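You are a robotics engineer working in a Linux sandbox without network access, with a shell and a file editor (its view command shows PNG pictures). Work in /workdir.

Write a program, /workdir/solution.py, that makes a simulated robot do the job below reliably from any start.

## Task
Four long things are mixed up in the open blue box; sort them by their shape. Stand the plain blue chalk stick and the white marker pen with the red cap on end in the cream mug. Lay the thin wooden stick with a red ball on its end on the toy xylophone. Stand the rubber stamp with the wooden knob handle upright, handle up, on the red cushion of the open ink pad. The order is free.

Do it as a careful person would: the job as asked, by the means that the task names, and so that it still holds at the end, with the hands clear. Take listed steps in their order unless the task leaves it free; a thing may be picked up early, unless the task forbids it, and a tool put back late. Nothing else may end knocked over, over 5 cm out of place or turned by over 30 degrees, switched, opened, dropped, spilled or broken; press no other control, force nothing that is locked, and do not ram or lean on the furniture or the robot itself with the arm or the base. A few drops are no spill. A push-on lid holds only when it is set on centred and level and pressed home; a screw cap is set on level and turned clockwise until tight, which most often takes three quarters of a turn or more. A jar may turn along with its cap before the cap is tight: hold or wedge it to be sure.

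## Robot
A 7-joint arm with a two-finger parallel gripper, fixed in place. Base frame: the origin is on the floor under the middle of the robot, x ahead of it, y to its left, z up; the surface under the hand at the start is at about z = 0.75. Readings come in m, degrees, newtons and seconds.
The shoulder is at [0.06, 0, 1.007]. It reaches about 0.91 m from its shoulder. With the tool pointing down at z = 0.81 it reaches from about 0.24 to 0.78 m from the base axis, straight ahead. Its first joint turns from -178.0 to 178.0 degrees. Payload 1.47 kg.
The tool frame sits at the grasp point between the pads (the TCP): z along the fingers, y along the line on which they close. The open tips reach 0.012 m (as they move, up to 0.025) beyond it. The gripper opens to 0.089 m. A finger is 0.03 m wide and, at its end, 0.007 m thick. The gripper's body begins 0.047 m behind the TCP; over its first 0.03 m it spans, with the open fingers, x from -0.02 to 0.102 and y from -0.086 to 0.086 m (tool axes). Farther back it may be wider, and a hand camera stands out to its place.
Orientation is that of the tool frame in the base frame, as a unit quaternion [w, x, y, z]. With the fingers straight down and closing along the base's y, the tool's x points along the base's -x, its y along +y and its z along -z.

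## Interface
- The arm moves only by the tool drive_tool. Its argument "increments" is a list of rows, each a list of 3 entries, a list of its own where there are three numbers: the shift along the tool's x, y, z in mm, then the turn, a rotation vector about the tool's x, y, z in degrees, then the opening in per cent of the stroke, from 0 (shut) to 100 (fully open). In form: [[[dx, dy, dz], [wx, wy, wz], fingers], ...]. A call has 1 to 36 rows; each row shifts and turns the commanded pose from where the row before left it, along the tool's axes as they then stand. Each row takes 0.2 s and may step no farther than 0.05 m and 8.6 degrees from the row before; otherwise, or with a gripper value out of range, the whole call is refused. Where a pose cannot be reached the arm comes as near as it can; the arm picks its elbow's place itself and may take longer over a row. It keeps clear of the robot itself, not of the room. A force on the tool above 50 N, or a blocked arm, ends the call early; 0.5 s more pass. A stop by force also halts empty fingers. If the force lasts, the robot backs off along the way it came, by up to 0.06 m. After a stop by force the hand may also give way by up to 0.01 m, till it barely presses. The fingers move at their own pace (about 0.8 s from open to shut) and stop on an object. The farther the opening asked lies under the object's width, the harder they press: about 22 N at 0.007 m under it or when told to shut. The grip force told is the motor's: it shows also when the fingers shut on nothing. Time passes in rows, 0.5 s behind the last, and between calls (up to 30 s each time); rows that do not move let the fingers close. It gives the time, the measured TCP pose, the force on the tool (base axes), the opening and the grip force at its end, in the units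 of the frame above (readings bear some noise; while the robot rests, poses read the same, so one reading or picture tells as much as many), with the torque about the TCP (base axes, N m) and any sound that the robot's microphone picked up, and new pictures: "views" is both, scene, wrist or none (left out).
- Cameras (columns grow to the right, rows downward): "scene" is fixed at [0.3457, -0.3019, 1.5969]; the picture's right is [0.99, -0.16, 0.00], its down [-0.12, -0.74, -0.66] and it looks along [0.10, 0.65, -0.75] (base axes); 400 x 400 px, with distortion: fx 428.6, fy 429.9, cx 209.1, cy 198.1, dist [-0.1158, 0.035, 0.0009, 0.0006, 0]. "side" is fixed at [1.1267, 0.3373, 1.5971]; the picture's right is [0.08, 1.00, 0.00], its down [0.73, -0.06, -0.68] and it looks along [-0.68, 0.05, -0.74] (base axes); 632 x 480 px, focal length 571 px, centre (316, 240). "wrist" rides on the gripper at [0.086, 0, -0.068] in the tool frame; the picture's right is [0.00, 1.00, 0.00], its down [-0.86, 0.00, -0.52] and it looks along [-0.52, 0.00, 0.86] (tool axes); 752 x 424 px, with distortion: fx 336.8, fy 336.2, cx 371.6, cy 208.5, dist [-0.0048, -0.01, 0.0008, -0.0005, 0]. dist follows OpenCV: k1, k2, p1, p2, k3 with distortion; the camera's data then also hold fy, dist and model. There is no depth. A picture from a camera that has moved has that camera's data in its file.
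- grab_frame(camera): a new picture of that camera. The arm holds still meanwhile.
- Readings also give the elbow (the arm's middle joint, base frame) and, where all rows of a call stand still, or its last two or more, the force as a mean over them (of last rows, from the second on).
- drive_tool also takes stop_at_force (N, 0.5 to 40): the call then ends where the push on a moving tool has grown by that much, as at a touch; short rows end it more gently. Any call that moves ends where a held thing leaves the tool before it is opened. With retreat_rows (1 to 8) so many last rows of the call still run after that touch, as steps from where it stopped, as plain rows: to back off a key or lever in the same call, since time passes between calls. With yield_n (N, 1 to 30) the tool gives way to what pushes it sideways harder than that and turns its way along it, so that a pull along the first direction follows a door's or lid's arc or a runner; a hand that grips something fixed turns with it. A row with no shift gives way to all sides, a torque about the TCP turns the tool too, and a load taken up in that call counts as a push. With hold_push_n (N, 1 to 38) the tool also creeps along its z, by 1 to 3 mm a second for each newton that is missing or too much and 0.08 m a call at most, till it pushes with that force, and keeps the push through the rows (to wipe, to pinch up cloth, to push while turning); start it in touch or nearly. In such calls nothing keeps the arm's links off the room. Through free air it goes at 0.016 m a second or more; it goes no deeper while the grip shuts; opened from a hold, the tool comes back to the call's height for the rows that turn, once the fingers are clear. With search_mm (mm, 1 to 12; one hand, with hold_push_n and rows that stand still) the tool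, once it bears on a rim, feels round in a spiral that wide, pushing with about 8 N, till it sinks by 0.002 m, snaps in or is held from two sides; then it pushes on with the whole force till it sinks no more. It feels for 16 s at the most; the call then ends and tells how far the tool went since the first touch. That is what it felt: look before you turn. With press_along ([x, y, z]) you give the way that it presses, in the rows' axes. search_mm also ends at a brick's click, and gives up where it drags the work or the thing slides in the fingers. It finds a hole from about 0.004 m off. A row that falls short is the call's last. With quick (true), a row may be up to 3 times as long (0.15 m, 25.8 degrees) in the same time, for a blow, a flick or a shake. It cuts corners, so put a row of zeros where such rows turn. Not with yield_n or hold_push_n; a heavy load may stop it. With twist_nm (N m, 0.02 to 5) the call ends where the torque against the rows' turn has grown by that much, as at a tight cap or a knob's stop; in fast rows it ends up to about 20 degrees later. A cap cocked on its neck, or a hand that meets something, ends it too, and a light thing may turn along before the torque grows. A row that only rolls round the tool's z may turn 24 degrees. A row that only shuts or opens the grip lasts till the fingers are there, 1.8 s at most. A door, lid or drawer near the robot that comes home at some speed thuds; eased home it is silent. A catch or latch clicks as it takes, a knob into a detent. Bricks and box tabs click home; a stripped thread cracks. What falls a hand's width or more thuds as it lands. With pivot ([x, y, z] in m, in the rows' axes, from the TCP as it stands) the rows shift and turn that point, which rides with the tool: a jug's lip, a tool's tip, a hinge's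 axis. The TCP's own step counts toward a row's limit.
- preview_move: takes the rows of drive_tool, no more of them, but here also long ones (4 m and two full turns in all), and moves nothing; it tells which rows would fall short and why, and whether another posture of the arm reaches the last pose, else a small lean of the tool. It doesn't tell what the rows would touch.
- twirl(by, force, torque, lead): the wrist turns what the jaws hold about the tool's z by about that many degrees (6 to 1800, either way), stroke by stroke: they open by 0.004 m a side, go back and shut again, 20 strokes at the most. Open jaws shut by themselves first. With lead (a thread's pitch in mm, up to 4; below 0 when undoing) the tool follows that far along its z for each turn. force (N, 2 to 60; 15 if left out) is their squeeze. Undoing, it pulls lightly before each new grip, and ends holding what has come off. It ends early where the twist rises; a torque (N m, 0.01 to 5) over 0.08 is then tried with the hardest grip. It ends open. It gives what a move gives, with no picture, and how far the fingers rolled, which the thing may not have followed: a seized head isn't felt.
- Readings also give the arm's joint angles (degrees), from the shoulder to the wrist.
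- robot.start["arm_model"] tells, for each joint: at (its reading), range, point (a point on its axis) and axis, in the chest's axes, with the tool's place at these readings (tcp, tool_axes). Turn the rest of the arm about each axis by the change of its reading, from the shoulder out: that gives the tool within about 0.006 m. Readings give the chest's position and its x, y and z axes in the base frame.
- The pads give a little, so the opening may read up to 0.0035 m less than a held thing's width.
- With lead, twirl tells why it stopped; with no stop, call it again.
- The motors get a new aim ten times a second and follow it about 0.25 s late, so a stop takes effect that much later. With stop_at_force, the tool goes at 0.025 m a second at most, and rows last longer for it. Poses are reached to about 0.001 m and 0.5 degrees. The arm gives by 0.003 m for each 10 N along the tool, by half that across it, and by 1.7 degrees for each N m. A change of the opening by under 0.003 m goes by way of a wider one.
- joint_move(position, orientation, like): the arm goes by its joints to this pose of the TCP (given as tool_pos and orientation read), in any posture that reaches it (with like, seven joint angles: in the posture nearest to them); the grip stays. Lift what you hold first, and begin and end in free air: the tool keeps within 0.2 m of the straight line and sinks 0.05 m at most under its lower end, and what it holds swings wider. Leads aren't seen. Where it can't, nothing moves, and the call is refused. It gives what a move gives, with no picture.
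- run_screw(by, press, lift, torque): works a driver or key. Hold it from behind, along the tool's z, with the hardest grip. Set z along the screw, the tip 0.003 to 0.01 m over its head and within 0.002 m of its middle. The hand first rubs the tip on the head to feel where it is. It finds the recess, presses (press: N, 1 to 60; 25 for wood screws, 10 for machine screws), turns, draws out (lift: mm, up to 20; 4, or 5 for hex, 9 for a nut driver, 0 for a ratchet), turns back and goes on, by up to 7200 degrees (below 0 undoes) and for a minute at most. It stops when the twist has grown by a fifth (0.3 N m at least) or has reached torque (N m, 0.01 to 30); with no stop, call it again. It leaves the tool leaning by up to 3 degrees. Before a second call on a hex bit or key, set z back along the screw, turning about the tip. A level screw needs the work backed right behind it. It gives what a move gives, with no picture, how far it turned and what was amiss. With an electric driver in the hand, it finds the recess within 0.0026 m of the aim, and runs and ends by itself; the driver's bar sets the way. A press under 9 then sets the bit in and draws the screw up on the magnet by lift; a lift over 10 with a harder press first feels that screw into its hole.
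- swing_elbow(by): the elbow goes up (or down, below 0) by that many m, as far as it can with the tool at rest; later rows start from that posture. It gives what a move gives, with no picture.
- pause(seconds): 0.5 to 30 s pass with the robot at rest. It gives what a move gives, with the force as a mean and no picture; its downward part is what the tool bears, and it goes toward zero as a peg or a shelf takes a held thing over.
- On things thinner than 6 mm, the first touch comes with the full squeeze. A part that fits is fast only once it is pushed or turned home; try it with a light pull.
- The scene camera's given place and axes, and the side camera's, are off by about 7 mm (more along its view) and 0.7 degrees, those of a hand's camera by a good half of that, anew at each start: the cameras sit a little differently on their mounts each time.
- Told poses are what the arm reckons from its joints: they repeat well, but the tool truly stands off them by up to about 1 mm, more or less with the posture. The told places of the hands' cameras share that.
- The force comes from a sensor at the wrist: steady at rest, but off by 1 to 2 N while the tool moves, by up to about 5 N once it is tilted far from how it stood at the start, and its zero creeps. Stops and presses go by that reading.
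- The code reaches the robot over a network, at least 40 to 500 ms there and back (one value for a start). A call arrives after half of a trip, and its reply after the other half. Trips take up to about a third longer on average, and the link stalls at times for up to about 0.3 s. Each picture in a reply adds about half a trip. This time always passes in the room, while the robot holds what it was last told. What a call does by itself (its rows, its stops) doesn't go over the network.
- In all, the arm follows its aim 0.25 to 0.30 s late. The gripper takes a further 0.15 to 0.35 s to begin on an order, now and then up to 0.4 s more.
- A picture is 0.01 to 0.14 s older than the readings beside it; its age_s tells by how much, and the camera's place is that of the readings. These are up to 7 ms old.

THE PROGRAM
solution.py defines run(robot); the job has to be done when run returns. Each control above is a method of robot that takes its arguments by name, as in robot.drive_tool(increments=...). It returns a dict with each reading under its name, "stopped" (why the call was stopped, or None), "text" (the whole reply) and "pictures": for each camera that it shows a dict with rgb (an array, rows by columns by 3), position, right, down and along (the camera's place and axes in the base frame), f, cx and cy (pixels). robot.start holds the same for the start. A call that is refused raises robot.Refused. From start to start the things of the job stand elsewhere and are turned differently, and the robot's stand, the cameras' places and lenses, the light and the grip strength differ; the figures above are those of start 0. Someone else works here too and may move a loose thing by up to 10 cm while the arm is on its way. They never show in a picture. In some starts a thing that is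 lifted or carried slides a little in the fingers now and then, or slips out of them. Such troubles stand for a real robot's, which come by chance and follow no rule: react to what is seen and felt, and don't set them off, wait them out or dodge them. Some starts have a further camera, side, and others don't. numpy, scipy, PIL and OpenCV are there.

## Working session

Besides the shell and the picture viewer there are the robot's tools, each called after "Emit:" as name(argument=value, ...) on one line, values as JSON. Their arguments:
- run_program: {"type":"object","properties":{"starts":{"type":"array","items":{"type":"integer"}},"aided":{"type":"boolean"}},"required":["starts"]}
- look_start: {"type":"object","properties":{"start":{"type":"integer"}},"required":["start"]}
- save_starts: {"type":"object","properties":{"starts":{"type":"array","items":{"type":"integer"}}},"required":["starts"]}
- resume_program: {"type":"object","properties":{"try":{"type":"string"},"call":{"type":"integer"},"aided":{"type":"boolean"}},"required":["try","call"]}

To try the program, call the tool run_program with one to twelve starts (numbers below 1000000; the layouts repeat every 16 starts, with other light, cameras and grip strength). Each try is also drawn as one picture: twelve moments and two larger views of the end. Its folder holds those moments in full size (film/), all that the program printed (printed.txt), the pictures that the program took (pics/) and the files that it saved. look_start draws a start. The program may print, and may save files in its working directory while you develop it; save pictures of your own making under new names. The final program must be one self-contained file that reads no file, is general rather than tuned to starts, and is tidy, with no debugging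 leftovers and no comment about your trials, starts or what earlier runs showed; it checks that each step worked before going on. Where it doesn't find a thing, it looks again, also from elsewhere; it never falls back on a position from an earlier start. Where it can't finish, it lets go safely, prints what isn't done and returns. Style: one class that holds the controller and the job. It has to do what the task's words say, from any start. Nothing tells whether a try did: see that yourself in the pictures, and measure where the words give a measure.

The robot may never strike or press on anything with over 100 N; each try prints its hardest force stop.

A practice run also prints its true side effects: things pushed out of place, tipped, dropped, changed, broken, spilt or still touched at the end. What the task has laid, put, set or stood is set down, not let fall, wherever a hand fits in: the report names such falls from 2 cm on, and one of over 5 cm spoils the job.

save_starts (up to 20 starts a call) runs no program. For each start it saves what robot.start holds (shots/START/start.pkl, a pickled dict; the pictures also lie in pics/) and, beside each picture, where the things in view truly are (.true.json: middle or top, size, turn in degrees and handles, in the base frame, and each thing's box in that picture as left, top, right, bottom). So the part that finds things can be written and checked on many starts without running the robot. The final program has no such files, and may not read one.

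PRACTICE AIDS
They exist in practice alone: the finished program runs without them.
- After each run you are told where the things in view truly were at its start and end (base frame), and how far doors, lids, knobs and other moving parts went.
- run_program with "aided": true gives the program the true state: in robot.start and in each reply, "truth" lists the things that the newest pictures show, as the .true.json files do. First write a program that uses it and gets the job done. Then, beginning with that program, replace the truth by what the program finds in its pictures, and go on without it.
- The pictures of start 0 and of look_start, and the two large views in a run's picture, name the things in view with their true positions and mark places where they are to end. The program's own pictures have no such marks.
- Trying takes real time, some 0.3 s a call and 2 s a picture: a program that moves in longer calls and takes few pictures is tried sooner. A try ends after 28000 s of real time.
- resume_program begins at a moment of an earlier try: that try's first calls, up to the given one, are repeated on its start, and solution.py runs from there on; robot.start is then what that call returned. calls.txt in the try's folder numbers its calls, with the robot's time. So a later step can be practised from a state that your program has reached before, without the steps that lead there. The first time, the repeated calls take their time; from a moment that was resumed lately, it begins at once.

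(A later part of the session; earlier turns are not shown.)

```bash
cd /workdir; cat src/c_vision.py
```

```text
# ------------------------------------------------------------------ vision

# How freely a fitted pose may shift along x, y, z and turn about them.
ON_A_LEVEL = (0.01, 0.01, 0, 0, 0, 10)
WITHOUT_TURNING = (0.01, 0.01, 0, 0, 0, 0.2)
ANY_WAY = (0.01, 0.01, 0.005, 8, 8, 10)
FAST_IN_THE_FINGERS = (0.0002, 0.001, 0.0002, 0.5, 0.1, 0.5)
LOOSE_IN_THE_FINGERS = (0.001, 0.001, 0.001, 0.5, 2, 0.5)
MAP_CELLS = np.arange(-1.1, 1.1, 0.01)


def table_white(rgb, previous=None):
    """The colour of the bare table in a picture, which stands for white."""
    pixels = rgb[::4, ::4].reshape(-1, 3).astype(np.float32) + 1
    white = np.float32([215, 205, 190]) if previous is None else previous
    for spread in (0.2, 0.08, 0.05) if previous is None else (0.07,):
        level = pixels / white
        plain = (level.min(1) > (1 - spread) * level.max(1)) & (level.max(1) > 0.7)
        sound = plain & (pixels.max(1) < 250)
        if previous is None and sound.mean() > 0.01:
            bright = pixels[sound, 1] >= np.median(pixels[sound, 1])
            white = np.median(pixels[sound][bright], axis=0)
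        if plain.mean() > 0.05:
            white = white * np.percentile(pixels[plain, 1], 60) / white[1]
    return white.astype(np.float32)


def told_pose(picture):
    """The camera's pose as the robot tells it."""
    pose = shift(*picture["position"])
    pose[:3, :3] = Rotation.from_matrix(np.c_[picture["right"], picture["down"], picture["along"]]).as_matrix()
    return pose


def make_view(picture, white, pose):
    """A picture made white-balanced and free of distortion, with its camera."""
    focal = np.array([picture["f"], picture.get("fy", picture["f"])])
    centre = np.array([picture["cx"], picture["cy"]])
    matrix = np.array([[focal[0], 0, centre[0]], [0, focal[1], centre[1]], [0, 0, 1]])
    height, width = picture["rgb"].shape[:2]
    maps = cv2.initUndistortRectifyMap(matrix, np.array(picture.get("dist", np.zeros(5)), float),
                                       None, matrix, (width, height), cv2.CV_32FC1)
    image = np.minimum(picture["rgb"].astype(np.float32) / white, 255 / white.max())
    image = cv2.remap(image, *maps, cv2.INTER_LINEAR, borderMode=cv2.BORDER_REPLICATE)
    image = cv2.GaussianBlur(image, (0, 0), 0.6)
    clear = np.zeros((height, width), np.float32)
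    clear[3:-3, 3:-3] = 1
    return SimpleNamespace(image=image, hsv=cv2.cvtColor(image, cv2.COLOR_RGB2HSV), pose=pose,
                           focal=focal, centre=centre, clear=clear, shade=0.0, colours={}, blobs={})


def colour_map(view, colour):
    """How well each pixel matches a named colour, from 0 to 1."""
    if colour not in view.colours:
        hue, *limits = COLOURS[colour]
        match = np.ones(view.clear.shape, np.float32)
        if hue:
            match *= np.clip((hue[1] - np.abs(wrap(view.hsv[..., 0] - hue[0]))) / 8 + 0.5, 0, 1)
        for channel, (low, high), soft in zip((1, 2), limits, (0.06, 0.1)):
            level = view.hsv[..., channel]
            match *= np.clip(np.minimum(level - low, high - level) / soft + 0.5, 0, 1)
        view.colours[colour] = match
    return view.colours[colour]


def project(view, points):
    local = (points - view.pose[:3, 3]) @ view.pose[:3, :3]
    return local[..., :2] / np.maximum(local[..., 2:], 1e-3) * view.focal + view.centre


def on_level(view, pixels, height):
    """Where the lines of sight through pixels meet a level plane."""
    rays = np.c_[(pixels - view.centre) / view.focal, np.ones(len(pixels))] @ view.pose[:3, :3].T
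    eye = view.pose[:3, 3]
    return eye + rays * ((height - eye[2]) / np.minimum(rays[:, 2:], -1e-3))


def sample(image, pixels):
    """The image between its pixels; zero outside it."""
    flat = np.clip(pixels.reshape(-1, 2), -10, 1e4).astype(np.float32)
    grid = np.resize(flat, (len(flat) // 1024 + 1, 1024, 2))
    values = cv2.remap(image, grid, None, cv2.INTER_LINEAR)
    return values.reshape(-1, *image.shape[2:])[:len(flat)].reshape(pixels.shape[:-1] + image.shape[2:])


def silhouette(view, bodies, margin):
    """The pixels of convex bodies (arrays of points), widened by a margin."""
    mask = np.zeros(view.clear.shape, np.float32)
    for points in bodies:
        depth = (points - view.pose[:3, 3]) @ view.pose[:3, 2] - 0.015
        ahead = depth > 0
        if ahead.any():
            share = depth[ahead, None] / (depth[ahead, None] - depth[~ahead])
            cuts = points[ahead, None] + share[..., None] * (points[~ahead] - points[ahead, None])
            hull = cv2.convexHull(project(view, np.r_[points[ahead], cuts.reshape(-1, 3)]).astype(np.int32))
            cv2.fillConvexPoly(mask, hull, 1)
            cv2.polylines(mask, [hull], True, 1, 2 * margin + 1)
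    return mask


def masked(view, hidden=(), within=None, shade=0.0):
    """The same view without what some bodies hide, only within others if given, and dark below a level."""
    clear = view.clear * (1 - silhouette(view, hidden, 2))
    if within is not None:
        clear *= silhouette(view, within, 2)
    return SimpleNamespace(**{**vars(view), "clear": clear, "shade": shade, "blobs": {}})


def outline(view, parts, pose):
    """For each part the visible points of its outline, with their outward normals."""
    parts = [piece for piece in lit(parts, pose, view.shade) if piece.normal is None or
             (carry(invert(pose), view.pose[None, :3, 3])[0] - piece.points[0]) @ piece.normal > 0.01]
    rings = []
    for piece in parts:
        points = carry(pose, piece.points)
        pixels = np.clip(project(view, points), -4000, 4000)
        order = cv2.convexHull(pixels.astype(np.float32), returnPoints=False)[:, 0]
        sides = np.roll(pixels[order], -1, 0) - pixels[order]
        lengths = np.linalg.norm(sides, axis=1) + 1e-9
        normals = np.c_[sides[:, 1], -sides[:, 0]] / lengths[:, None]
        rings.append((points[order], pixels[order], lengths, normals,
                      np.linalg.norm(points.mean(0) - view.pose[:3, 3])))
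    for piece, (corners, _, lengths, normals, depth) in zip(parts, rings):
        ends = np.cumsum(lengths)
        along = np.arange(1, ends[-1], max(2.0, ends[-1] / 240))
        side = np.searchsorted(ends, along)
        left = ((ends[side] - along) / lengths[side])[:, None]
        points = corners[side] * left + np.roll(corners, -1, 0)[side] * (1 - left)
        pixels = project(view, points)
        shown = sample(view.clear, pixels) > 0.99
        for other, (_, ring, _, outward, other_depth) in zip(parts, rings):
            if other is not piece and other.solid and piece.solid and (
                    other.colour == piece.colour or other_depth < depth):
                outside = (pixels @ outward.T - (ring * outward).sum(1)).max(1)
                shown &= outside > (1.5 if other.colour == piece.colour else -1.0)
        yield piece, points[shown], normals[side][shown]


def find_edges(view, parts, pose, reach):
    """Looks across the outline, reach pixels either way, for the true edges.

    Gives the outline's points, each one's distance to its edge in pixels, how that
    shrinks as the point moves in space, and how clear the edge is."""
    offsets = np.arange(-reach - 2, reach + 2.1, 0.5)
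    found = [(np.zeros((0, 3)), np.zeros(0), np.zeros((0, 3)), np.zeros(0))]
    for piece, points, normals in outline(view, parts, pose):
        if not len(points):
            continue
        pixels = project(view, points)
        lines = pixels[:, None] + offsets[:, None] * normals[:, None]
        colours, match = sample(view.image, lines), sample(colour_map(view, piece.colour), lines)
        contrast = np.linalg.norm(colours[:, 6:-2] - colours[:, 2:-6], axis=2)
        plain = np.clip(contrast / (np.linalg.norm(colours[:, 4:-4], axis=2) + 0.1) / 0.06, 0, 1)
        clarity = plain * match[:, :-8] * (1 - 0.7 * match[:, 8:]) * sample(view.clear, lines[:, 4:-4])
        near = offsets[4:-4]
        best = np.argmax(contrast * clarity * (1 - 0.5 * (near / reach) ** 2), axis=1)
        peak = contrast * (np.abs(near - near[best, None]) <= 1.5)
        peak = np.clip(peak - 0.7 * peak.max(1, keepdims=True), 0, None) + 1e-9
        depth = (points - view.pose[:3, 3]) @ view.pose[:3, 2]
        slope = np.c_[normals * view.focal, -(normals * (pixels - view.centre)).sum(1)]
        found.append((points, (peak * near).sum(1) / peak.sum(1),
                      slope / depth[:, None] @ view.pose[:3, :3].T,
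                      clarity[np.arange(len(best)), best]))
    return [np.concatenate(column) for column in zip(*found)]


def solve_robustly(slopes, gaps, weights, spread, moved, scale):
    """One least-squares step that ignores stray edges and heeds the expected spread."""
    step = np.zeros(len(spread))
    for _ in range(4):
        trust = weights / (1 + ((gaps - slopes @ step) / scale) ** 2) ** 2 * 0.1
        step = np.linalg.solve((slopes.T * trust) @ slopes + np.diag(spread ** -2.0),
                               (slopes.T * trust) @ gaps - moved * spread ** -2.0)
    return step


def fit(views, parts, pose, spread, frame=None):
    """Moves a pose till the parts' outlines lie on the edges in all views.

    spread tells how freely it may shift along and turn about the axes of frame."""
    if frame is None:
        frame = shift(*carry(pose, np.concatenate([p.points.mean(0)[None] for p in parts])).mean(0))
    spread = np.r_[spread[:3], np.radians(spread[3:])] + 1e-7
    moved = np.zeros(6)
    size = parts[0].width * views[0].focal[0] / apart(views[0].pose, frame)[0]   # in pixels
    for reach in np.geomspace(np.clip(0.35 * size, 10, 28), 2, 6).round():
        edges = [find_edges(view, parts, pose, reach) for view in views]
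        points, gaps, slopes, weights = (np.concatenate(column) for column in zip(*edges))
        points, slopes = carry(invert(frame), points), slopes @ frame[:3, :3]
        step = solve_robustly(np.c_[slopes, np.cross(points, slopes)], gaps, weights, spread,
                              moved, 0.6 * reach)
        pose = frame @ twist(step) @ invert(frame) @ pose
        moved += step
    return pose


def fit_camera(views, parts, pose):
    """Finds how the camera truly sits on its mount from views of a known body.

    Corrects the views; gives that correction and the body's pose."""
    spread = np.r_[0.05, 0.05, 0.3, [0.004] * 3, [np.radians(0.4)] * 3, 0.5]
    moved, correction = np.zeros(10), np.eye(4)  # the last unknown: how far blur shifts an edge
    for reach in (14, 10, 7, 5, 3, 3):
        rows = []
        for view in views:
            points, gaps, slopes, weights = find_edges(view, parts, pose, reach)
            local, local_slopes = carry(invert(view.pose), points), slopes @ view.pose[:3, :3]
            rows.append((np.c_[slopes[:, :2], np.cross(points - pose[:3, 3], slopes)[:, 2],
                               -local_slopes, -np.cross(local, local_slopes), np.ones(len(gaps))],
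                         gaps - moved[9], weights))
        step = solve_robustly(*(np.concatenate(column) for column in zip(*rows)), spread, moved,
                              0.6 * reach)
        place = shift(*pose[:3, 3])
        pose = place @ twist([*step[:2], 0, 0, 0, step[2]]) @ invert(place) @ pose
        correction = correction @ twist(step[3:9])
        for view in views:
            view.pose = view.pose @ twist(step[3:9])
        moved += step
    return correction, pose


def sharpness(view, pixels, normals):
    """How plainly an edge runs through each pixel, square to its normal (0 to 1)."""
    steps = 1.5 * np.stack([normals, normals[:, ::-1] * [1, -1]])
    one, other = sample(view.image, pixels + steps), sample(view.image, pixels - steps)
    across, along = np.linalg.norm(one - other, axis=2) / (np.linalg.norm(one + other, axis=2) + 0.2)
    return np.clip((across - along - 0.005) / 0.035, 0, 1)


def likeness(views, parts, pose):
    """How well the views bear out parts at a pose (0 to 1), and how much of them they show."""
    tally = {id(piece): np.zeros(4) for piece in parts}
    shown = []
    for view in views:
        counts = np.zeros(2)
        for piece, points, normals in outline(view, parts, pose):
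            match, pixels = colour_map(view, piece.colour), project(view, points)
            probes = project(view, carry(pose, piece.probes))
            clear = sample(view.clear, probes)
            inside = np.maximum(sample(match, pixels - 2 * normals), sample(match, pixels - 4 * normals))
            edge = sharpness(view, pixels, normals) * inside * (1 - 0.5 * sample(match, pixels + 3 * normals))
            tally[id(piece)] += edge.sum(), len(edge), sample(match, probes) @ clear, clear.sum()
            counts += clear.sum(), len(clear)
        shown.append(counts[0] / max(counts[1], 1))
    scores = [np.sqrt(fill / fills) * (0.1 + 0.9 * (edge + 2) / (edges + 4))
              for edge, edges, fill, fills in tally.values() if fills >= 2]
    return (float(np.exp(np.log(np.add(scores, 0.01)).mean())) if scores else 0.0), (max(shown) + np.mean(shown)) / 2


def rough_likeness(views, parts, poses):
    """A quick rating of many poses: the parts' colours are there, and not all around too."""
    total, count = np.zeros((2, len(parts), len(poses)))
    for view in views:
        distance = np.median(np.linalg.norm(carry(poses, parts[0].probes[:1])[:, 0] - view.pose[:3, 3], axis=1))
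        for i, piece in enumerate(parts):
            size = round(1.25 ** round(np.log(piece.width * view.focal[0] / distance) / np.log(1.25)))
            key = piece.colour, size
            if key not in view.blobs:
                match = colour_map(view, piece.colour)
                near, far = (cv2.blur(match, (2 * int(k * size) + 1,) * 2) for k in (0.2, 1.3))
                view.blobs[key] = np.dstack([(near - 0.8 * far) * view.clear, view.clear])
            values = sample(view.blobs[key], project(view, carry(poses, piece.probes))).sum(1)
            total[i] += values[:, 0]
            count[i] += values[:, 1]
    return np.sqrt(np.clip(total / (count + 4), 0, None)).mean(0)


def candidates(views, item, rest, level, allowed, keep):
    """The most promising poses of a thing that rests in one way on one level."""
    parts = lit(item.parts, shift(z=level) @ rest, views[0].shade)
    if not parts:
        return []
    key = parts[0]
    key_point = carry(rest, key.points).mean(0)
    step = key.width / 3
    spots = []
    for view in views:
        rows, columns = np.nonzero((colour_map(view, key.colour) * view.clear)[::2, ::2] > 0.5)
        spots.append(on_level(view, 2.0 * np.c_[columns, rows], level + key_point[2])[:, :2])
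    spots = np.concatenate(spots)
    spots = np.unique(np.round(spots[allowed(spots)] / step), axis=0) * step
    if not len(spots):
        return []

    def place(guess):
        return (shift(guess[:, 0], guess[:, 1], level) @ turn("z", guess[:, 2])
                @ shift(*-key_point[:2]) @ rest)

    if len(spots) > 300:
        spots = spots[np.argsort(-rough_likeness(views, [key], place(np.c_[spots, 0 * spots[:, 0]])))[:300]]
    yaw_step = min(15.0, np.degrees(min(p.width for p in parts) / np.ptp(item.points, axis=0).max()) * 2)
    guess = np.array([[*spot, yaw] for spot in spots for yaw in np.arange(0, item.turns, yaw_step)])
    rating = rough_likeness(views, parts, place(guess))
    best = []
    while len(best) < 2 * keep and rating.max() > 0.1:
        best.append(guess[rating.argmax()])
        off = guess - best[-1]
        turned = np.abs(wrap(off[:, 2] * 360 / item.turns)) * item.turns / 360
        rating[(np.hypot(off[:, 0], off[:, 1]) < 0.8 * key.width) & (turned < 35)] = 0
    if not best:
        return []
    best, random = np.array(best), np.random.default_rng(0)
    for scale in (0.7, 0.4, 0.2):
        jitter = np.r_[np.zeros((1, 3)), random.normal(size=(50, 3))] * [step, step, yaw_step] * scale
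        trials = best[:, None] + jitter
        rating = rough_likeness(views, parts, place(trials.reshape(-1, 3))).reshape(len(best), -1)
        best = trials[np.arange(len(best)), rating.argmax(1)]
    return list(place(best[np.argsort(-rating.max(1))[:keep]]))


def sighting(views, item, pose, spread=ON_A_LEVEL):
    """A pose fitted to the views, with its score: its likeness, less when little of the thing is shown."""
    pose = fit(views, item.parts, pose, spread)
    score, shown = likeness(views, item.parts, pose)
    return pose, score * min(1.0, 0.2 + shown)


def search(views, item, allowed, level, rests, spread=ON_A_LEVEL, keep=3):
    """Sightings of a thing on a level. allowed tells for places (n x 2) whether it may be there."""
    return [sighting(views, item, pose, spread)
            for rest in rests for pose in candidates(views, item, rest, level, allowed, keep)]


def best_of(sightings):
    return max(sightings, key=lambda entry: entry[1], default=(None, 0.0))


def around(point, radius):
    return lambda spots: np.linalg.norm(spots - point[:2], axis=1) < radius


def fit_in_hand(view, item, held):
    """How a thing sits in the tool frame: as before, unless the view plainly shows that it has slid or swung."""
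    parts = [piece for piece in item.parts if piece.normal is None]
    pads = view.tool @ shift(z=0.012)

    def attempt(spread, swing=0, slide=0):
        """A fitted pose, and how much more of its outline lies on edges than not, less for a wide swing."""
        start = pads @ turn("y", swing) @ invert(pads) @ view.tool @ held @ shift(z=slide)
        pose = fit([view], parts, start, spread, pads)
        _, gaps, _, clarity = find_edges(view, parts, pose, 5)
        return pose, (np.minimum(2.5 * clarity, 1) * np.exp(-gaps ** 2 / 2) - 0.3).sum() - 0.4 * abs(swing)

    score = attempt(FAST_IN_THE_FINGERS)[1]
    moved = [attempt(LOOSE_IN_THE_FINGERS, swing, slide)
             for swing in range(-60, 61, 10) for slide in (-0.02, -0.01, 0, 0.01, 0.02)]
    other, other_score = best_of(moved)
    return invert(view.tool) @ other if other_score > max(score, 0) + 20 else held


def clutter_heights(views):
    """A map of how high unknown things may stand: space before bare table is free."""
    x, y = np.meshgrid(MAP_CELLS, MAP_CELLS, indexing="ij")
    heights = np.full(x.shape, TABLE)
    bare = [cv2.blur(colour_map(view, "bare") * view.clear, (5, 5)) for view in views]
    for z in TABLE + np.arange(0.005, 0.1, 0.01):
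        points = np.dstack([x, y, np.full(x.shape, z)])
        free = np.any([sample(mask, project(view, points)) > 0.7 for view, mask in zip(views, bare)], axis=0)
        heights[~free] = z + 0.005
    return heights
```

```bash
cd /workdir; cat src/d_arm.py src/e_plan.py
```

```text
# ------------------------------------------------------------ arm and hand

STROKE = 0.0889
FINGER_HALF = 0.015


def fingertip(opening):
    """How far the fingertips reach beyond the TCP; they swing on parallel links."""
    return np.sqrt(0.055 ** 2 - (0.0355 - (STROKE - opening) / 2) ** 2) - 0.0299


def taper(near, far):
    """The corners of a body between two rectangles, each given as (z, x range, y range)."""
    return np.concatenate([cuboid(x, y, (z,)) for z, x, y in (near, far)])


def finger_bodies(opening):
    tip, inner, across = fingertip(opening), opening / 2, (-FINGER_HALF, FINGER_HALF)
    blade = taper((tip, across, (inner, inner + 0.007)), (tip - 0.036, across, (inner, inner + 0.010)))
    root = taper((tip - 0.036, across, (inner, inner + 0.014)),
                 (tip - 0.066, across, (inner + 0.004, inner + 0.036)))
    return [body * [1, side, 1] for body in (blade, root) for side in (1, -1)]


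def hand_bodies(opening):
    """The gripper without its fingers: knuckles, body, side block, camera, bracket and wrist."""
    wide = 0.058 + 0.028 * opening / STROKE
    return [taper((fingertip(opening) - 0.06, (-0.01, 0.01), (-wide, wide)), (-0.085, (-0.01, 0.01), (-wide, wide))),
            taper((-0.047, (-0.02, 0.02), (-0.053, 0.053)), (-0.077, (-0.023, 0.023), (-0.053, 0.053))),
            taper((-0.077, (-0.023, 0.023), (-0.053, 0.053)), (-0.15, (-0.04, 0.04), (-0.05, 0.05))),
            taper((-0.085, (-0.05, -0.02), (-0.02, 0.02)), (-0.135, (-0.052, -0.02), (-0.02, 0.02))),
            taper((-0.052, (0.07, 0.104), (-0.023, 0.023)), (-0.092, (0.07, 0.112), (-0.023, 0.023))),
            taper((-0.075, (0.07, 0.1), (-0.012, 0.012)), (-0.145, (0.02, 0.05), (-0.012, 0.012))),
            taper((-0.15, (-0.042, 0.042), (-0.042, 0.042)), (-0.27, (-0.048, 0.048), (-0.048, 0.048)))]


@lru_cache
def hand_skin(opening):
    """Points all over the fingers and, with some room to spare, the rest of the hand."""
    roomy = [body + 0.003 * np.sign(body - body.mean(0)) for body in hand_bodies(opening)]
    return np.r_[skin(finger_bodies(opening), 0.005), skin(roomy, 0.009)]


def make_arm(model, chest):
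    """The arm's joints in the base frame, from the robot's own model of them."""
    tool = shift(*(chest + model["tcp"]))
    tool[:3, :3] = Rotation.from_matrix(np.transpose(model["tool_axes"])).as_matrix()
    axes = np.array(model["axis"])
    axes /= np.linalg.norm(axes, axis=1, keepdims=True)
    points = chest + model["point"]
    spins = np.zeros((7, 4, 4))   # how space moves as each joint turns
    spins[:, :3, :3], spins[:, :3, 3] = np.cross(np.eye(3), axes[:, None]), np.cross(points, axes)
    limits = np.array(model["range"], float)
    limits[1, 0] = -46.0          # leaning farther back, the elbow would meet the pole behind the arm
    return SimpleNamespace(at=np.array(model["at"]), limits=limits, axes=axes,
                           points=points, spins=spins, tool=tool, shoulder=points[1])


def forward(arm, joints):
    """For postures (n x 7): the tool poses, and each joint's axis and a point on it."""
    pose = np.tile(np.eye(4), (len(joints), 1, 1))
    axes, points = np.zeros((2, len(joints), 7, 3))
    for i, (axis, point, spin) in enumerate(zip(arm.axes, arm.points, arm.spins)):
        axes[:, i], points[:, i] = pose[:, :3, :3] @ axis, pose[:, :3, :3] @ point + pose[:, :3, 3]
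        angle = np.radians(joints[:, i] - arm.at[i])[:, None, None]
        pose = pose @ (np.eye(4) + np.sin(angle) * spin + (1 - np.cos(angle)) * (spin @ spin))
    return pose @ arm.tool, axes, points


def from_column(arm, tools):
    """How near the hand comes to the axis of the robot's column."""
    hand = carry(tools, np.array([[0, 0.04, -0.03], [0, -0.04, -0.03], [0.08, 0, -0.07], [0, 0, -0.25]]))
    return np.linalg.norm((hand - arm.shoulder)[..., :2], axis=-1).min(-1)


def postures(arm, tools):
    """Elbow-up joint angles for tool poses, and how awkward each is (inf: out of reach)."""
    wrist = tools[:, :3, 3] - 0.25 * tools[:, :3, 2] - arm.shoulder
    bearing = heading(wrist)
    joints = np.tile([0.0, 0, 0, 105, 0, 70, 0], (len(tools), 1))
    joints[:, 0] = bearing
    joints[:, 1] = np.interp(np.hypot(wrist[:, 0], wrist[:, 1]), (0.2, 0.75), (-30, 50))
    joints[:, 6] = wrap(bearing - heading(tools[:, :3, 1]) - 90)
    ease = np.array([1, 1, 0.15, 1, 0.6, 1, 1])
    for _ in range(25):
        poses, axes, points = forward(arm, joints)
        error = np.c_[tools[:, :3, 3] - poses[:, :3, 3],
                      0.15 * np.cross(poses[:, :3, :3], tools[:, :3, :3], axis=1).sum(2)]
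        slopes = np.concatenate([np.cross(axes, poses[:, None, :3, 3] - points), 0.3 * axes], axis=2)
        weighted = slopes * ease[:, None]
        step = (weighted @ np.linalg.solve(np.swapaxes(slopes, 1, 2) @ weighted + 5e-4 * np.eye(6),
                                           error[..., None]))[..., 0]
        joints += np.degrees(step / np.maximum(1, np.abs(step).max(1, keepdims=True) / 0.4))
    joints = wrap(joints)
    room = np.minimum(joints - arm.limits[:, 0], arm.limits[:, 1] - joints).min(1)
    near = from_column(arm, tools)
    stretch = np.linalg.norm(points[:, 4] - arm.shoulder, axis=1)
    cost = (np.exp((12 - room) / 8) + np.exp((0.18 - near) / 0.025) + np.exp((stretch - 0.635) / 0.01)
            + (joints[:, 2] / 60) ** 2 + (joints[:, 4] / 110) ** 2 + (joints[:, 6] / 250) ** 2
            + np.exp(-(joints[:, 5] / 15) ** 2) * (joints[:, 4] / 30) ** 2)
    flipped = np.einsum("nij,nij->n", poses[:, :3, :3], tools[:, :3, :3]) < 2.9
    cost[(np.linalg.norm(error, axis=1) > 0.001) | flipped | (room < 6) | (near < 0.14)] = np.inf
    return joints, cost


def between(start, end, stride):
    """Poses along the straight way from one pose to another, without the first."""
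    distance, angle = apart(start, end)
    count = int(max(distance / stride, angle / 4)) + 1
    shares = np.arange(1, count + 1)[:, None] / count
    poses = shift(*(start[:3, 3] + shares * (end[:3, 3] - start[:3, 3])).T)
    poses[:, :3, :3] = start[:3, :3] @ Rotation.from_rotvec(shares * turning(start, end)).as_matrix()
    return poses


# ---------------------------------------------------------------- planning
# The hand comes to everything straight from above, so a height map tells what is in its way.

CELL = 0.001
MARGINS = (2, 3, 5, 8, 12)                 # in cells
PENALTIES = (np.inf, 1.0, 0.6, 0.3, 0.1)   # for coming within each margin
FINGER_GAP = 0.0018                        # between the fingertips and what a thing lies on
LINE_OF_SIGHT = np.linspace((0.075, 0, -0.05), (0.04, 0, -0.02), 20)   # from the camera toward the fingers
STAGES = ([], [(x, angle) for x in (0.05, -0.05) for angle in (0, 180)],
          [(0, angle) for angle in range(0, 360, 45)])
RELEASE_GAP = 0.007                        # how much wider than a thing the fingers open to let go


def make_world(arm, poses, bodies, clutter):
    """What the planner knows: height maps of the known bodies, one for each margin, and of all else."""
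    points = np.concatenate(bodies)[:, :2]
    corner = points.min(0) - 0.3
    heights = np.full(((points.max(0) + 0.3 - corner) / CELL).astype(int), TABLE, np.float32)
    grid = np.dstack(np.meshgrid(MAP_CELLS, MAP_CELLS, indexing="ij"))
    clutter = clutter.copy()
    for body in bodies:
        cells = np.round((body[:, :2] - corner) / CELL).astype(np.int32)
        cv2.fillConvexPoly(heights, cv2.convexHull(cells[:, ::-1].copy()), float(body[:, 2].max()))
        clutter[over(body, grid, 0.015)] = TABLE
    layers = []
    for margin, step in zip(MARGINS, np.diff(MARGINS, prepend=0)):
        disc = np.hypot(*np.mgrid[-step:step + 1, -step:step + 1]) < step + 0.3
        heights = cv2.dilate(heights, disc.astype(np.uint8))
        # Tall things are also kept away from upward; low surfaces are there to be touched.
        layers.append(np.where(heights > TABLE + 0.06, heights + margin * CELL, heights - 0.003))
    return SimpleNamespace(arm=arm, poses=poses, corner=corner, layers=np.dstack(layers), clutter=clutter - 0.003)


def look_up(heights, corner, cell, places):
    cells = np.round((places[:, :2] - corner) / cell).astype(int)
    return heights[tuple(np.clip(cells, 0, np.array(heights.shape[:2]) - 1).T)]


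def crowding(world, poses, points):
    """For each pose, the cost of the points it carries coming near to anything."""
    rows, columns = np.nonzero(poses[:, 2, :3] @ points.T + poses[:, 2, 3:] < TABLE + 0.15)
    places = np.einsum("nij,nj->ni", poses[rows, :3, :3], points[columns]) + poses[rows, :3, 3]
    cost, sunk = np.zeros((2, len(poses)))
    for penalty, near in zip(PENALTIES, (look_up(world.layers, world.corner, CELL, places) > places[:, 2:]).T):
        cost[np.unique(rows[near])] += penalty
    np.maximum.at(sunk, rows, look_up(world.clutter, MAP_CELLS[0], 0.01, places) - places[:, 2])
    return cost + 60 * sunk


def leaning(world, tools):
    """The cost of the tool's lean alone; inf where the arm is plainly too short."""
    lean = np.degrees(np.arccos(np.clip(-tools[..., 2, 2], -1, 1)))
    reach = np.linalg.norm(tools[..., :3, 3] - 0.25 * tools[..., :3, 2] - world.arm.shoulder, axis=-1)
    cost = (lean / 70) ** 2 + (lean / 58) ** 6 + (3 * tools[..., 2, 1]) ** 4
    return np.where((lean < 68) & (reach < 0.73), cost, np.inf)


def tool_cost(world, tools, openings):
    """The cost of the hand's nearness to things and of the arm's posture, at and above these poses."""
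    cost = np.zeros(len(tools))
    for opening in np.unique(openings):
        for stride in (15, 1):   # a few of the hand's points already rule out most poses
            some = (openings == opening) & np.isfinite(cost)
            cost[some] = crowding(world, tools[some], hand_skin(round(opening, 3))[::stride])
    for rise in (0.0, 0.11):
        some = np.isfinite(cost)
        if some.any():
            cost[some] += postures(world.arm, shift(z=rise) @ tools[some])[1] / 2
    return cost


def grips(item, upright):
    """Where a thing may be pinched: place along it, depth behind the fingertips, direction about it, width, cost."""
    if item is CHALK:
        return [(place, 0.013, angle, width, extra + 2.0 * (abs(place - 0.048) / 0.037) ** 2)
                for place in (0.011, 0.02, 0.027, 0.048, 0.069, 0.076, 0.085)
                for angle, width, extra in ((0, 0.02, 0.0), (90, 0.031, 0.3))]
    if item is STAMP:
        by_knob = [(0.062, depth, angle, 0.032, cost) for angle in range(0, 180, 15)
                   for depth, cost in ((0.026, 0.0), (0.019, 0.3), (0.013, 0.8))]
        return by_knob if upright else by_knob + [(0.013, 0.015, 0, 0.062, 1.0), (0.013, 0.015, 90, 0.032, 1.0)]
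    if item is MARKER:
        return [(place, 0.013, 90, 0.018, 20 * abs(place - 0.07))
                for place in (0.017, 0.027, 0.045, 0.07, 0.095, 0.108, 0.118)]
    return [(place, 0.013, 90, 0.008, 30 * abs(place - 0.108)) for place in (0.03, 0.06, 0.085, 0.108, 0.13)]


def pinches(point, closing, depth, width, floor):
    """Tool poses that pinch at a point with the fingertips above a floor, with their openings and costs."""
    z = (closing[2] * closing - UP) / np.sqrt(1 - closing[2] ** 2)
    grip = shift(*point)
    grip[:3, :3] = np.c_[np.cross(closing, z), closing, z]
    tools = grip @ turn("y", np.arange(-56, 57, 8.0)) @ shift(z=depth - fingertip(width))
    pads = carry(tools, cuboid((-FINGER_HALF, FINGER_HALF), (0,), (fingertip(width),)))
    for spare, cost in ((0.024, 0.0), (0.012, 0.8)):
        tips = carry(tools, np.concatenate(finger_bodies(width + spare) + finger_bodies(width)))
        rise = np.maximum(0, floor - tips[..., 2].min(1))
        for tool, bite in zip(shift(z=rise) @ tools, point[2] - rise - pads[..., 2].min(1)):
            if bite > 0.002:
                yield tool, width + spare, cost + np.exp(1 - bite / 0.002)


def grasps(world, item, pose):
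    """Ways to take a thing: tool poses, the thing's poses in the tool frame, widths, openings and costs."""
    floor = carry(pose, item.points)[:, 2].min() + FINGER_GAP
    upright = abs(pose[2, 2]) > 0.8
    entries = []
    for roll in (0,) if upright or item is STAMP else (0, 12, -12):   # it rolls flush with slanted fingers
        rolled = pose @ turn("z", roll)
        for place, depth, angle, width, cost in grips(item, upright):
            closing = (rolled @ turn("z", angle))[:3, 0]
            entries += [(tool, invert(tool) @ rolled, width, opening, cost + extra + abs(closing[2]) / 0.2)
                        for side in (1, -1) if abs(closing[2]) < 0.6 for tool, opening, extra
                        in pinches(pose[:3, 3] + place * pose[:3, 2], side * closing, depth, width, floor)]
    tools, held, widths, openings, costs = (np.array(column) for column in zip(*entries))
    costs += np.where(carry(held, item.points)[..., 2].min(1) > -0.04, leaning(world, tools), np.inf)
    some = np.isfinite(costs)
    costs[some] += (tool_cost(world, tools[some], openings[some])
                    + np.minimum(0.7, crowding(world, tools[some], LINE_OF_SIGHT)))
    some = np.isfinite(costs)
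    return SimpleNamespace(tools=tools[some], held=held[some], widths=widths[some], openings=openings[some],
                           costs=costs[some])


def end_over_end(item):
    return shift(z=item.length) @ turn("x", 180)


def with_crowding(world, item, entries):
    """The poses and costs of (pose, cost) entries, with the cost of the thing coming near to others."""
    poses, costs = (np.array(column) for column in zip(*entries))
    return poses, costs + crowding(world, poses, skin(item.bodies, 0.005))


def goals(world, item):
    """The poses in which a thing is where it belongs, with a cost for each."""
    home = HOMES[item.name]
    surface = world.poses[home.name] @ shift(z=surface_height(home))
    if item is STAMP:
        entries = [(surface @ turn("z", half + off), (off / 18) ** 2)
                   for half in (0, 180) for off in (0, 8, -8, 16, -16)]
    elif item is MALLET:
        along = [(off, item.length / 2, (off / 10) ** 2) for off in (0, 8, -8, 16, -16)]
        across = [(off, 0.105, 4.0) for off in (70, 90, 110)]
        entries = [(surface @ shift(-0.006) @ turn("z", half + off) @ shift(-middle) @ item.rests[0] @ turn("z", roll),
                    cost + (roll / 20) ** 2)
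                   for half in (0, 180) for off, middle, cost in along + across for roll in (0, 12, -12, 24, -24)]
    elif item is CHALK and not over(carry(surface, home.bodies[1]), world.poses.get("marker", np.eye(4))[:3, 3]):
        entries = [(surface @ turn("z", angle) @ shift(side) @ end, 0.0) for angle in range(0, 360, 20)
                   for side in (0.006, -0.006) for end in (np.eye(4), end_over_end(item))]
    else:
        x, y = (grid.ravel() for grid in np.meshgrid(*[np.arange(-0.026, 0.027, 0.002)] * 2))
        spots = surface @ shift(x, y)
        blocked = look_up(world.layers[..., 0], world.corner, CELL, spots[:, :3, 3]) > surface[2, 3] + 0.003
        room = np.hypot(x[:, None] - x[blocked], y[:, None] - y[blocked]).min(1, initial=0.05)
        spot = spots[np.minimum(room, 0.034 - np.hypot(x, y)).argmax()]
        entries = [(spot @ turn("z", angle) @ end, extra) for angle in range(0, 360, 15)
                   for end, extra in ((np.eye(4), 0.0), (end_over_end(item), 1.0 * (item is MARKER)))]
    return with_crowding(world, item, entries)


def stages(world, item, places):
    """Poses at places (along the box, turn) in which a thing could be set down to be taken anew, with their costs."""
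    floor = world.poses[BOX.name] @ shift(z=surface_height(BOX))
    rests = item.rests[:1] if item is MARKER else item.rests
    return with_crowding(world, item, [
        (floor @ shift(x) @ turn("z", angle) @ shift(*-carry(rest, item.middle[None])[0, :2]) @ rest, 1.0)
        for x, angle in places for rest in rests])


def best_move(world, holds, poses, costs):
    """The cheapest way to bring a thing to one of some poses: (cost, which hold, which pose)."""
    tools = poses @ invert(holds.held)[:, None]
    bounds = holds.costs[:, None] + costs + leaning(world, tools)
    order = np.argsort(bounds, axis=None)[:min(np.isfinite(bounds).sum(), 6000)]
    best = np.inf, None, None
    for first in range(0, len(order), 300):
        rows, columns = np.unravel_index(order[first:first + 300], bounds.shape)
        if bounds[rows[0], columns[0]] > best[0] - 0.3:
            break
        total = bounds[rows, columns] + tool_cost(world, tools[rows, columns], holds.widths[rows] + RELEASE_GAP)
        if total.min() < best[0]:
            best = total.min(), rows[total.argmin()], columns[total.argmin()]
    return best


def plan(world, item, holds):
    """The best of some holds, the pose to bring the thing to with it, and whether that is its goal; or None.

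    Where no hold will do for the goal, the thing goes to a stage on the way there."""
    poses, costs = goals(world, item)
    count = len(poses)
    for detours, places in enumerate(STAGES if len(holds.costs) else ()):
        if places:
            stops, stop_costs = stages(world, item, places)
            onward = [cost + best_move(world, grasps(world, item, stop), poses, costs)[0]
                      if np.isfinite(cost) else np.inf for stop, cost in zip(stops, stop_costs)]
            poses, costs = np.r_[poses, stops], np.r_[costs, onward]
        cost, row, column = best_move(world, holds, poses, costs)
        if cost < 7 + 6 * detours:
            return row, poses[column], column < count
    return None


def drag_stroke(world, item, pose, random):
    """The tool poses between which the tips of the shut fingers draw a thing out into the open, or None.

    A round thing rolls back along the fingertips as they go, so a stroke is twice what they reach behind it."""
    points = carry(pose, skin(item.bodies, 0.004))
    tilts = np.array([turn("z", half + yaw) @ turn("y", pitch) @ turn("x", 180 + roll) @ shift(z=-fingertip(0.0))
                      for half in (0, 180) for yaw in (0, 15, -15) for pitch in (0, 8, -8) for roll in (0, 20, -20)])
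    best = np.inf, None
    for across in np.r_[pose[:3, :2].T, -pose[:3, :2].T]:
        if abs(across[2]) > 0.5:
            continue
        course = turn("z", heading(across))
        way = course[:3, 0]
        prospect = grasps(world, item, shift(*0.04 * way) @ pose).costs.min(initial=5.0)
        for place in {grip[0] for grip in grips(item, False)}:
            spot = pose[:3, 3] + place * pose[:3, 2]
            spot[2] = points[around(spot, 0.012)(points[:, :2]), 2].max()
            for behind in (0.025, 0.02, 0.015, 0.01, 0.005):
                tools = shift(*spot + (FINGER_HALF - behind) * way) @ course @ tilts
                costs = prospect + random.uniform(0, 0.5) + 4 * leaning(world, tools) - 200 * behind
                for ahead in (0.0, 0.05):
                    some = costs < best[0]
                    costs[some] += tool_cost(world, shift(*ahead * way) @ tools[some], np.zeros(some.sum()))
                if costs.min() < best[0]:
                    start = tools[costs.argmin()]
                    best = costs.min(), np.array([start, shift(*2 * behind * way) @ start])
    return best[1]
```

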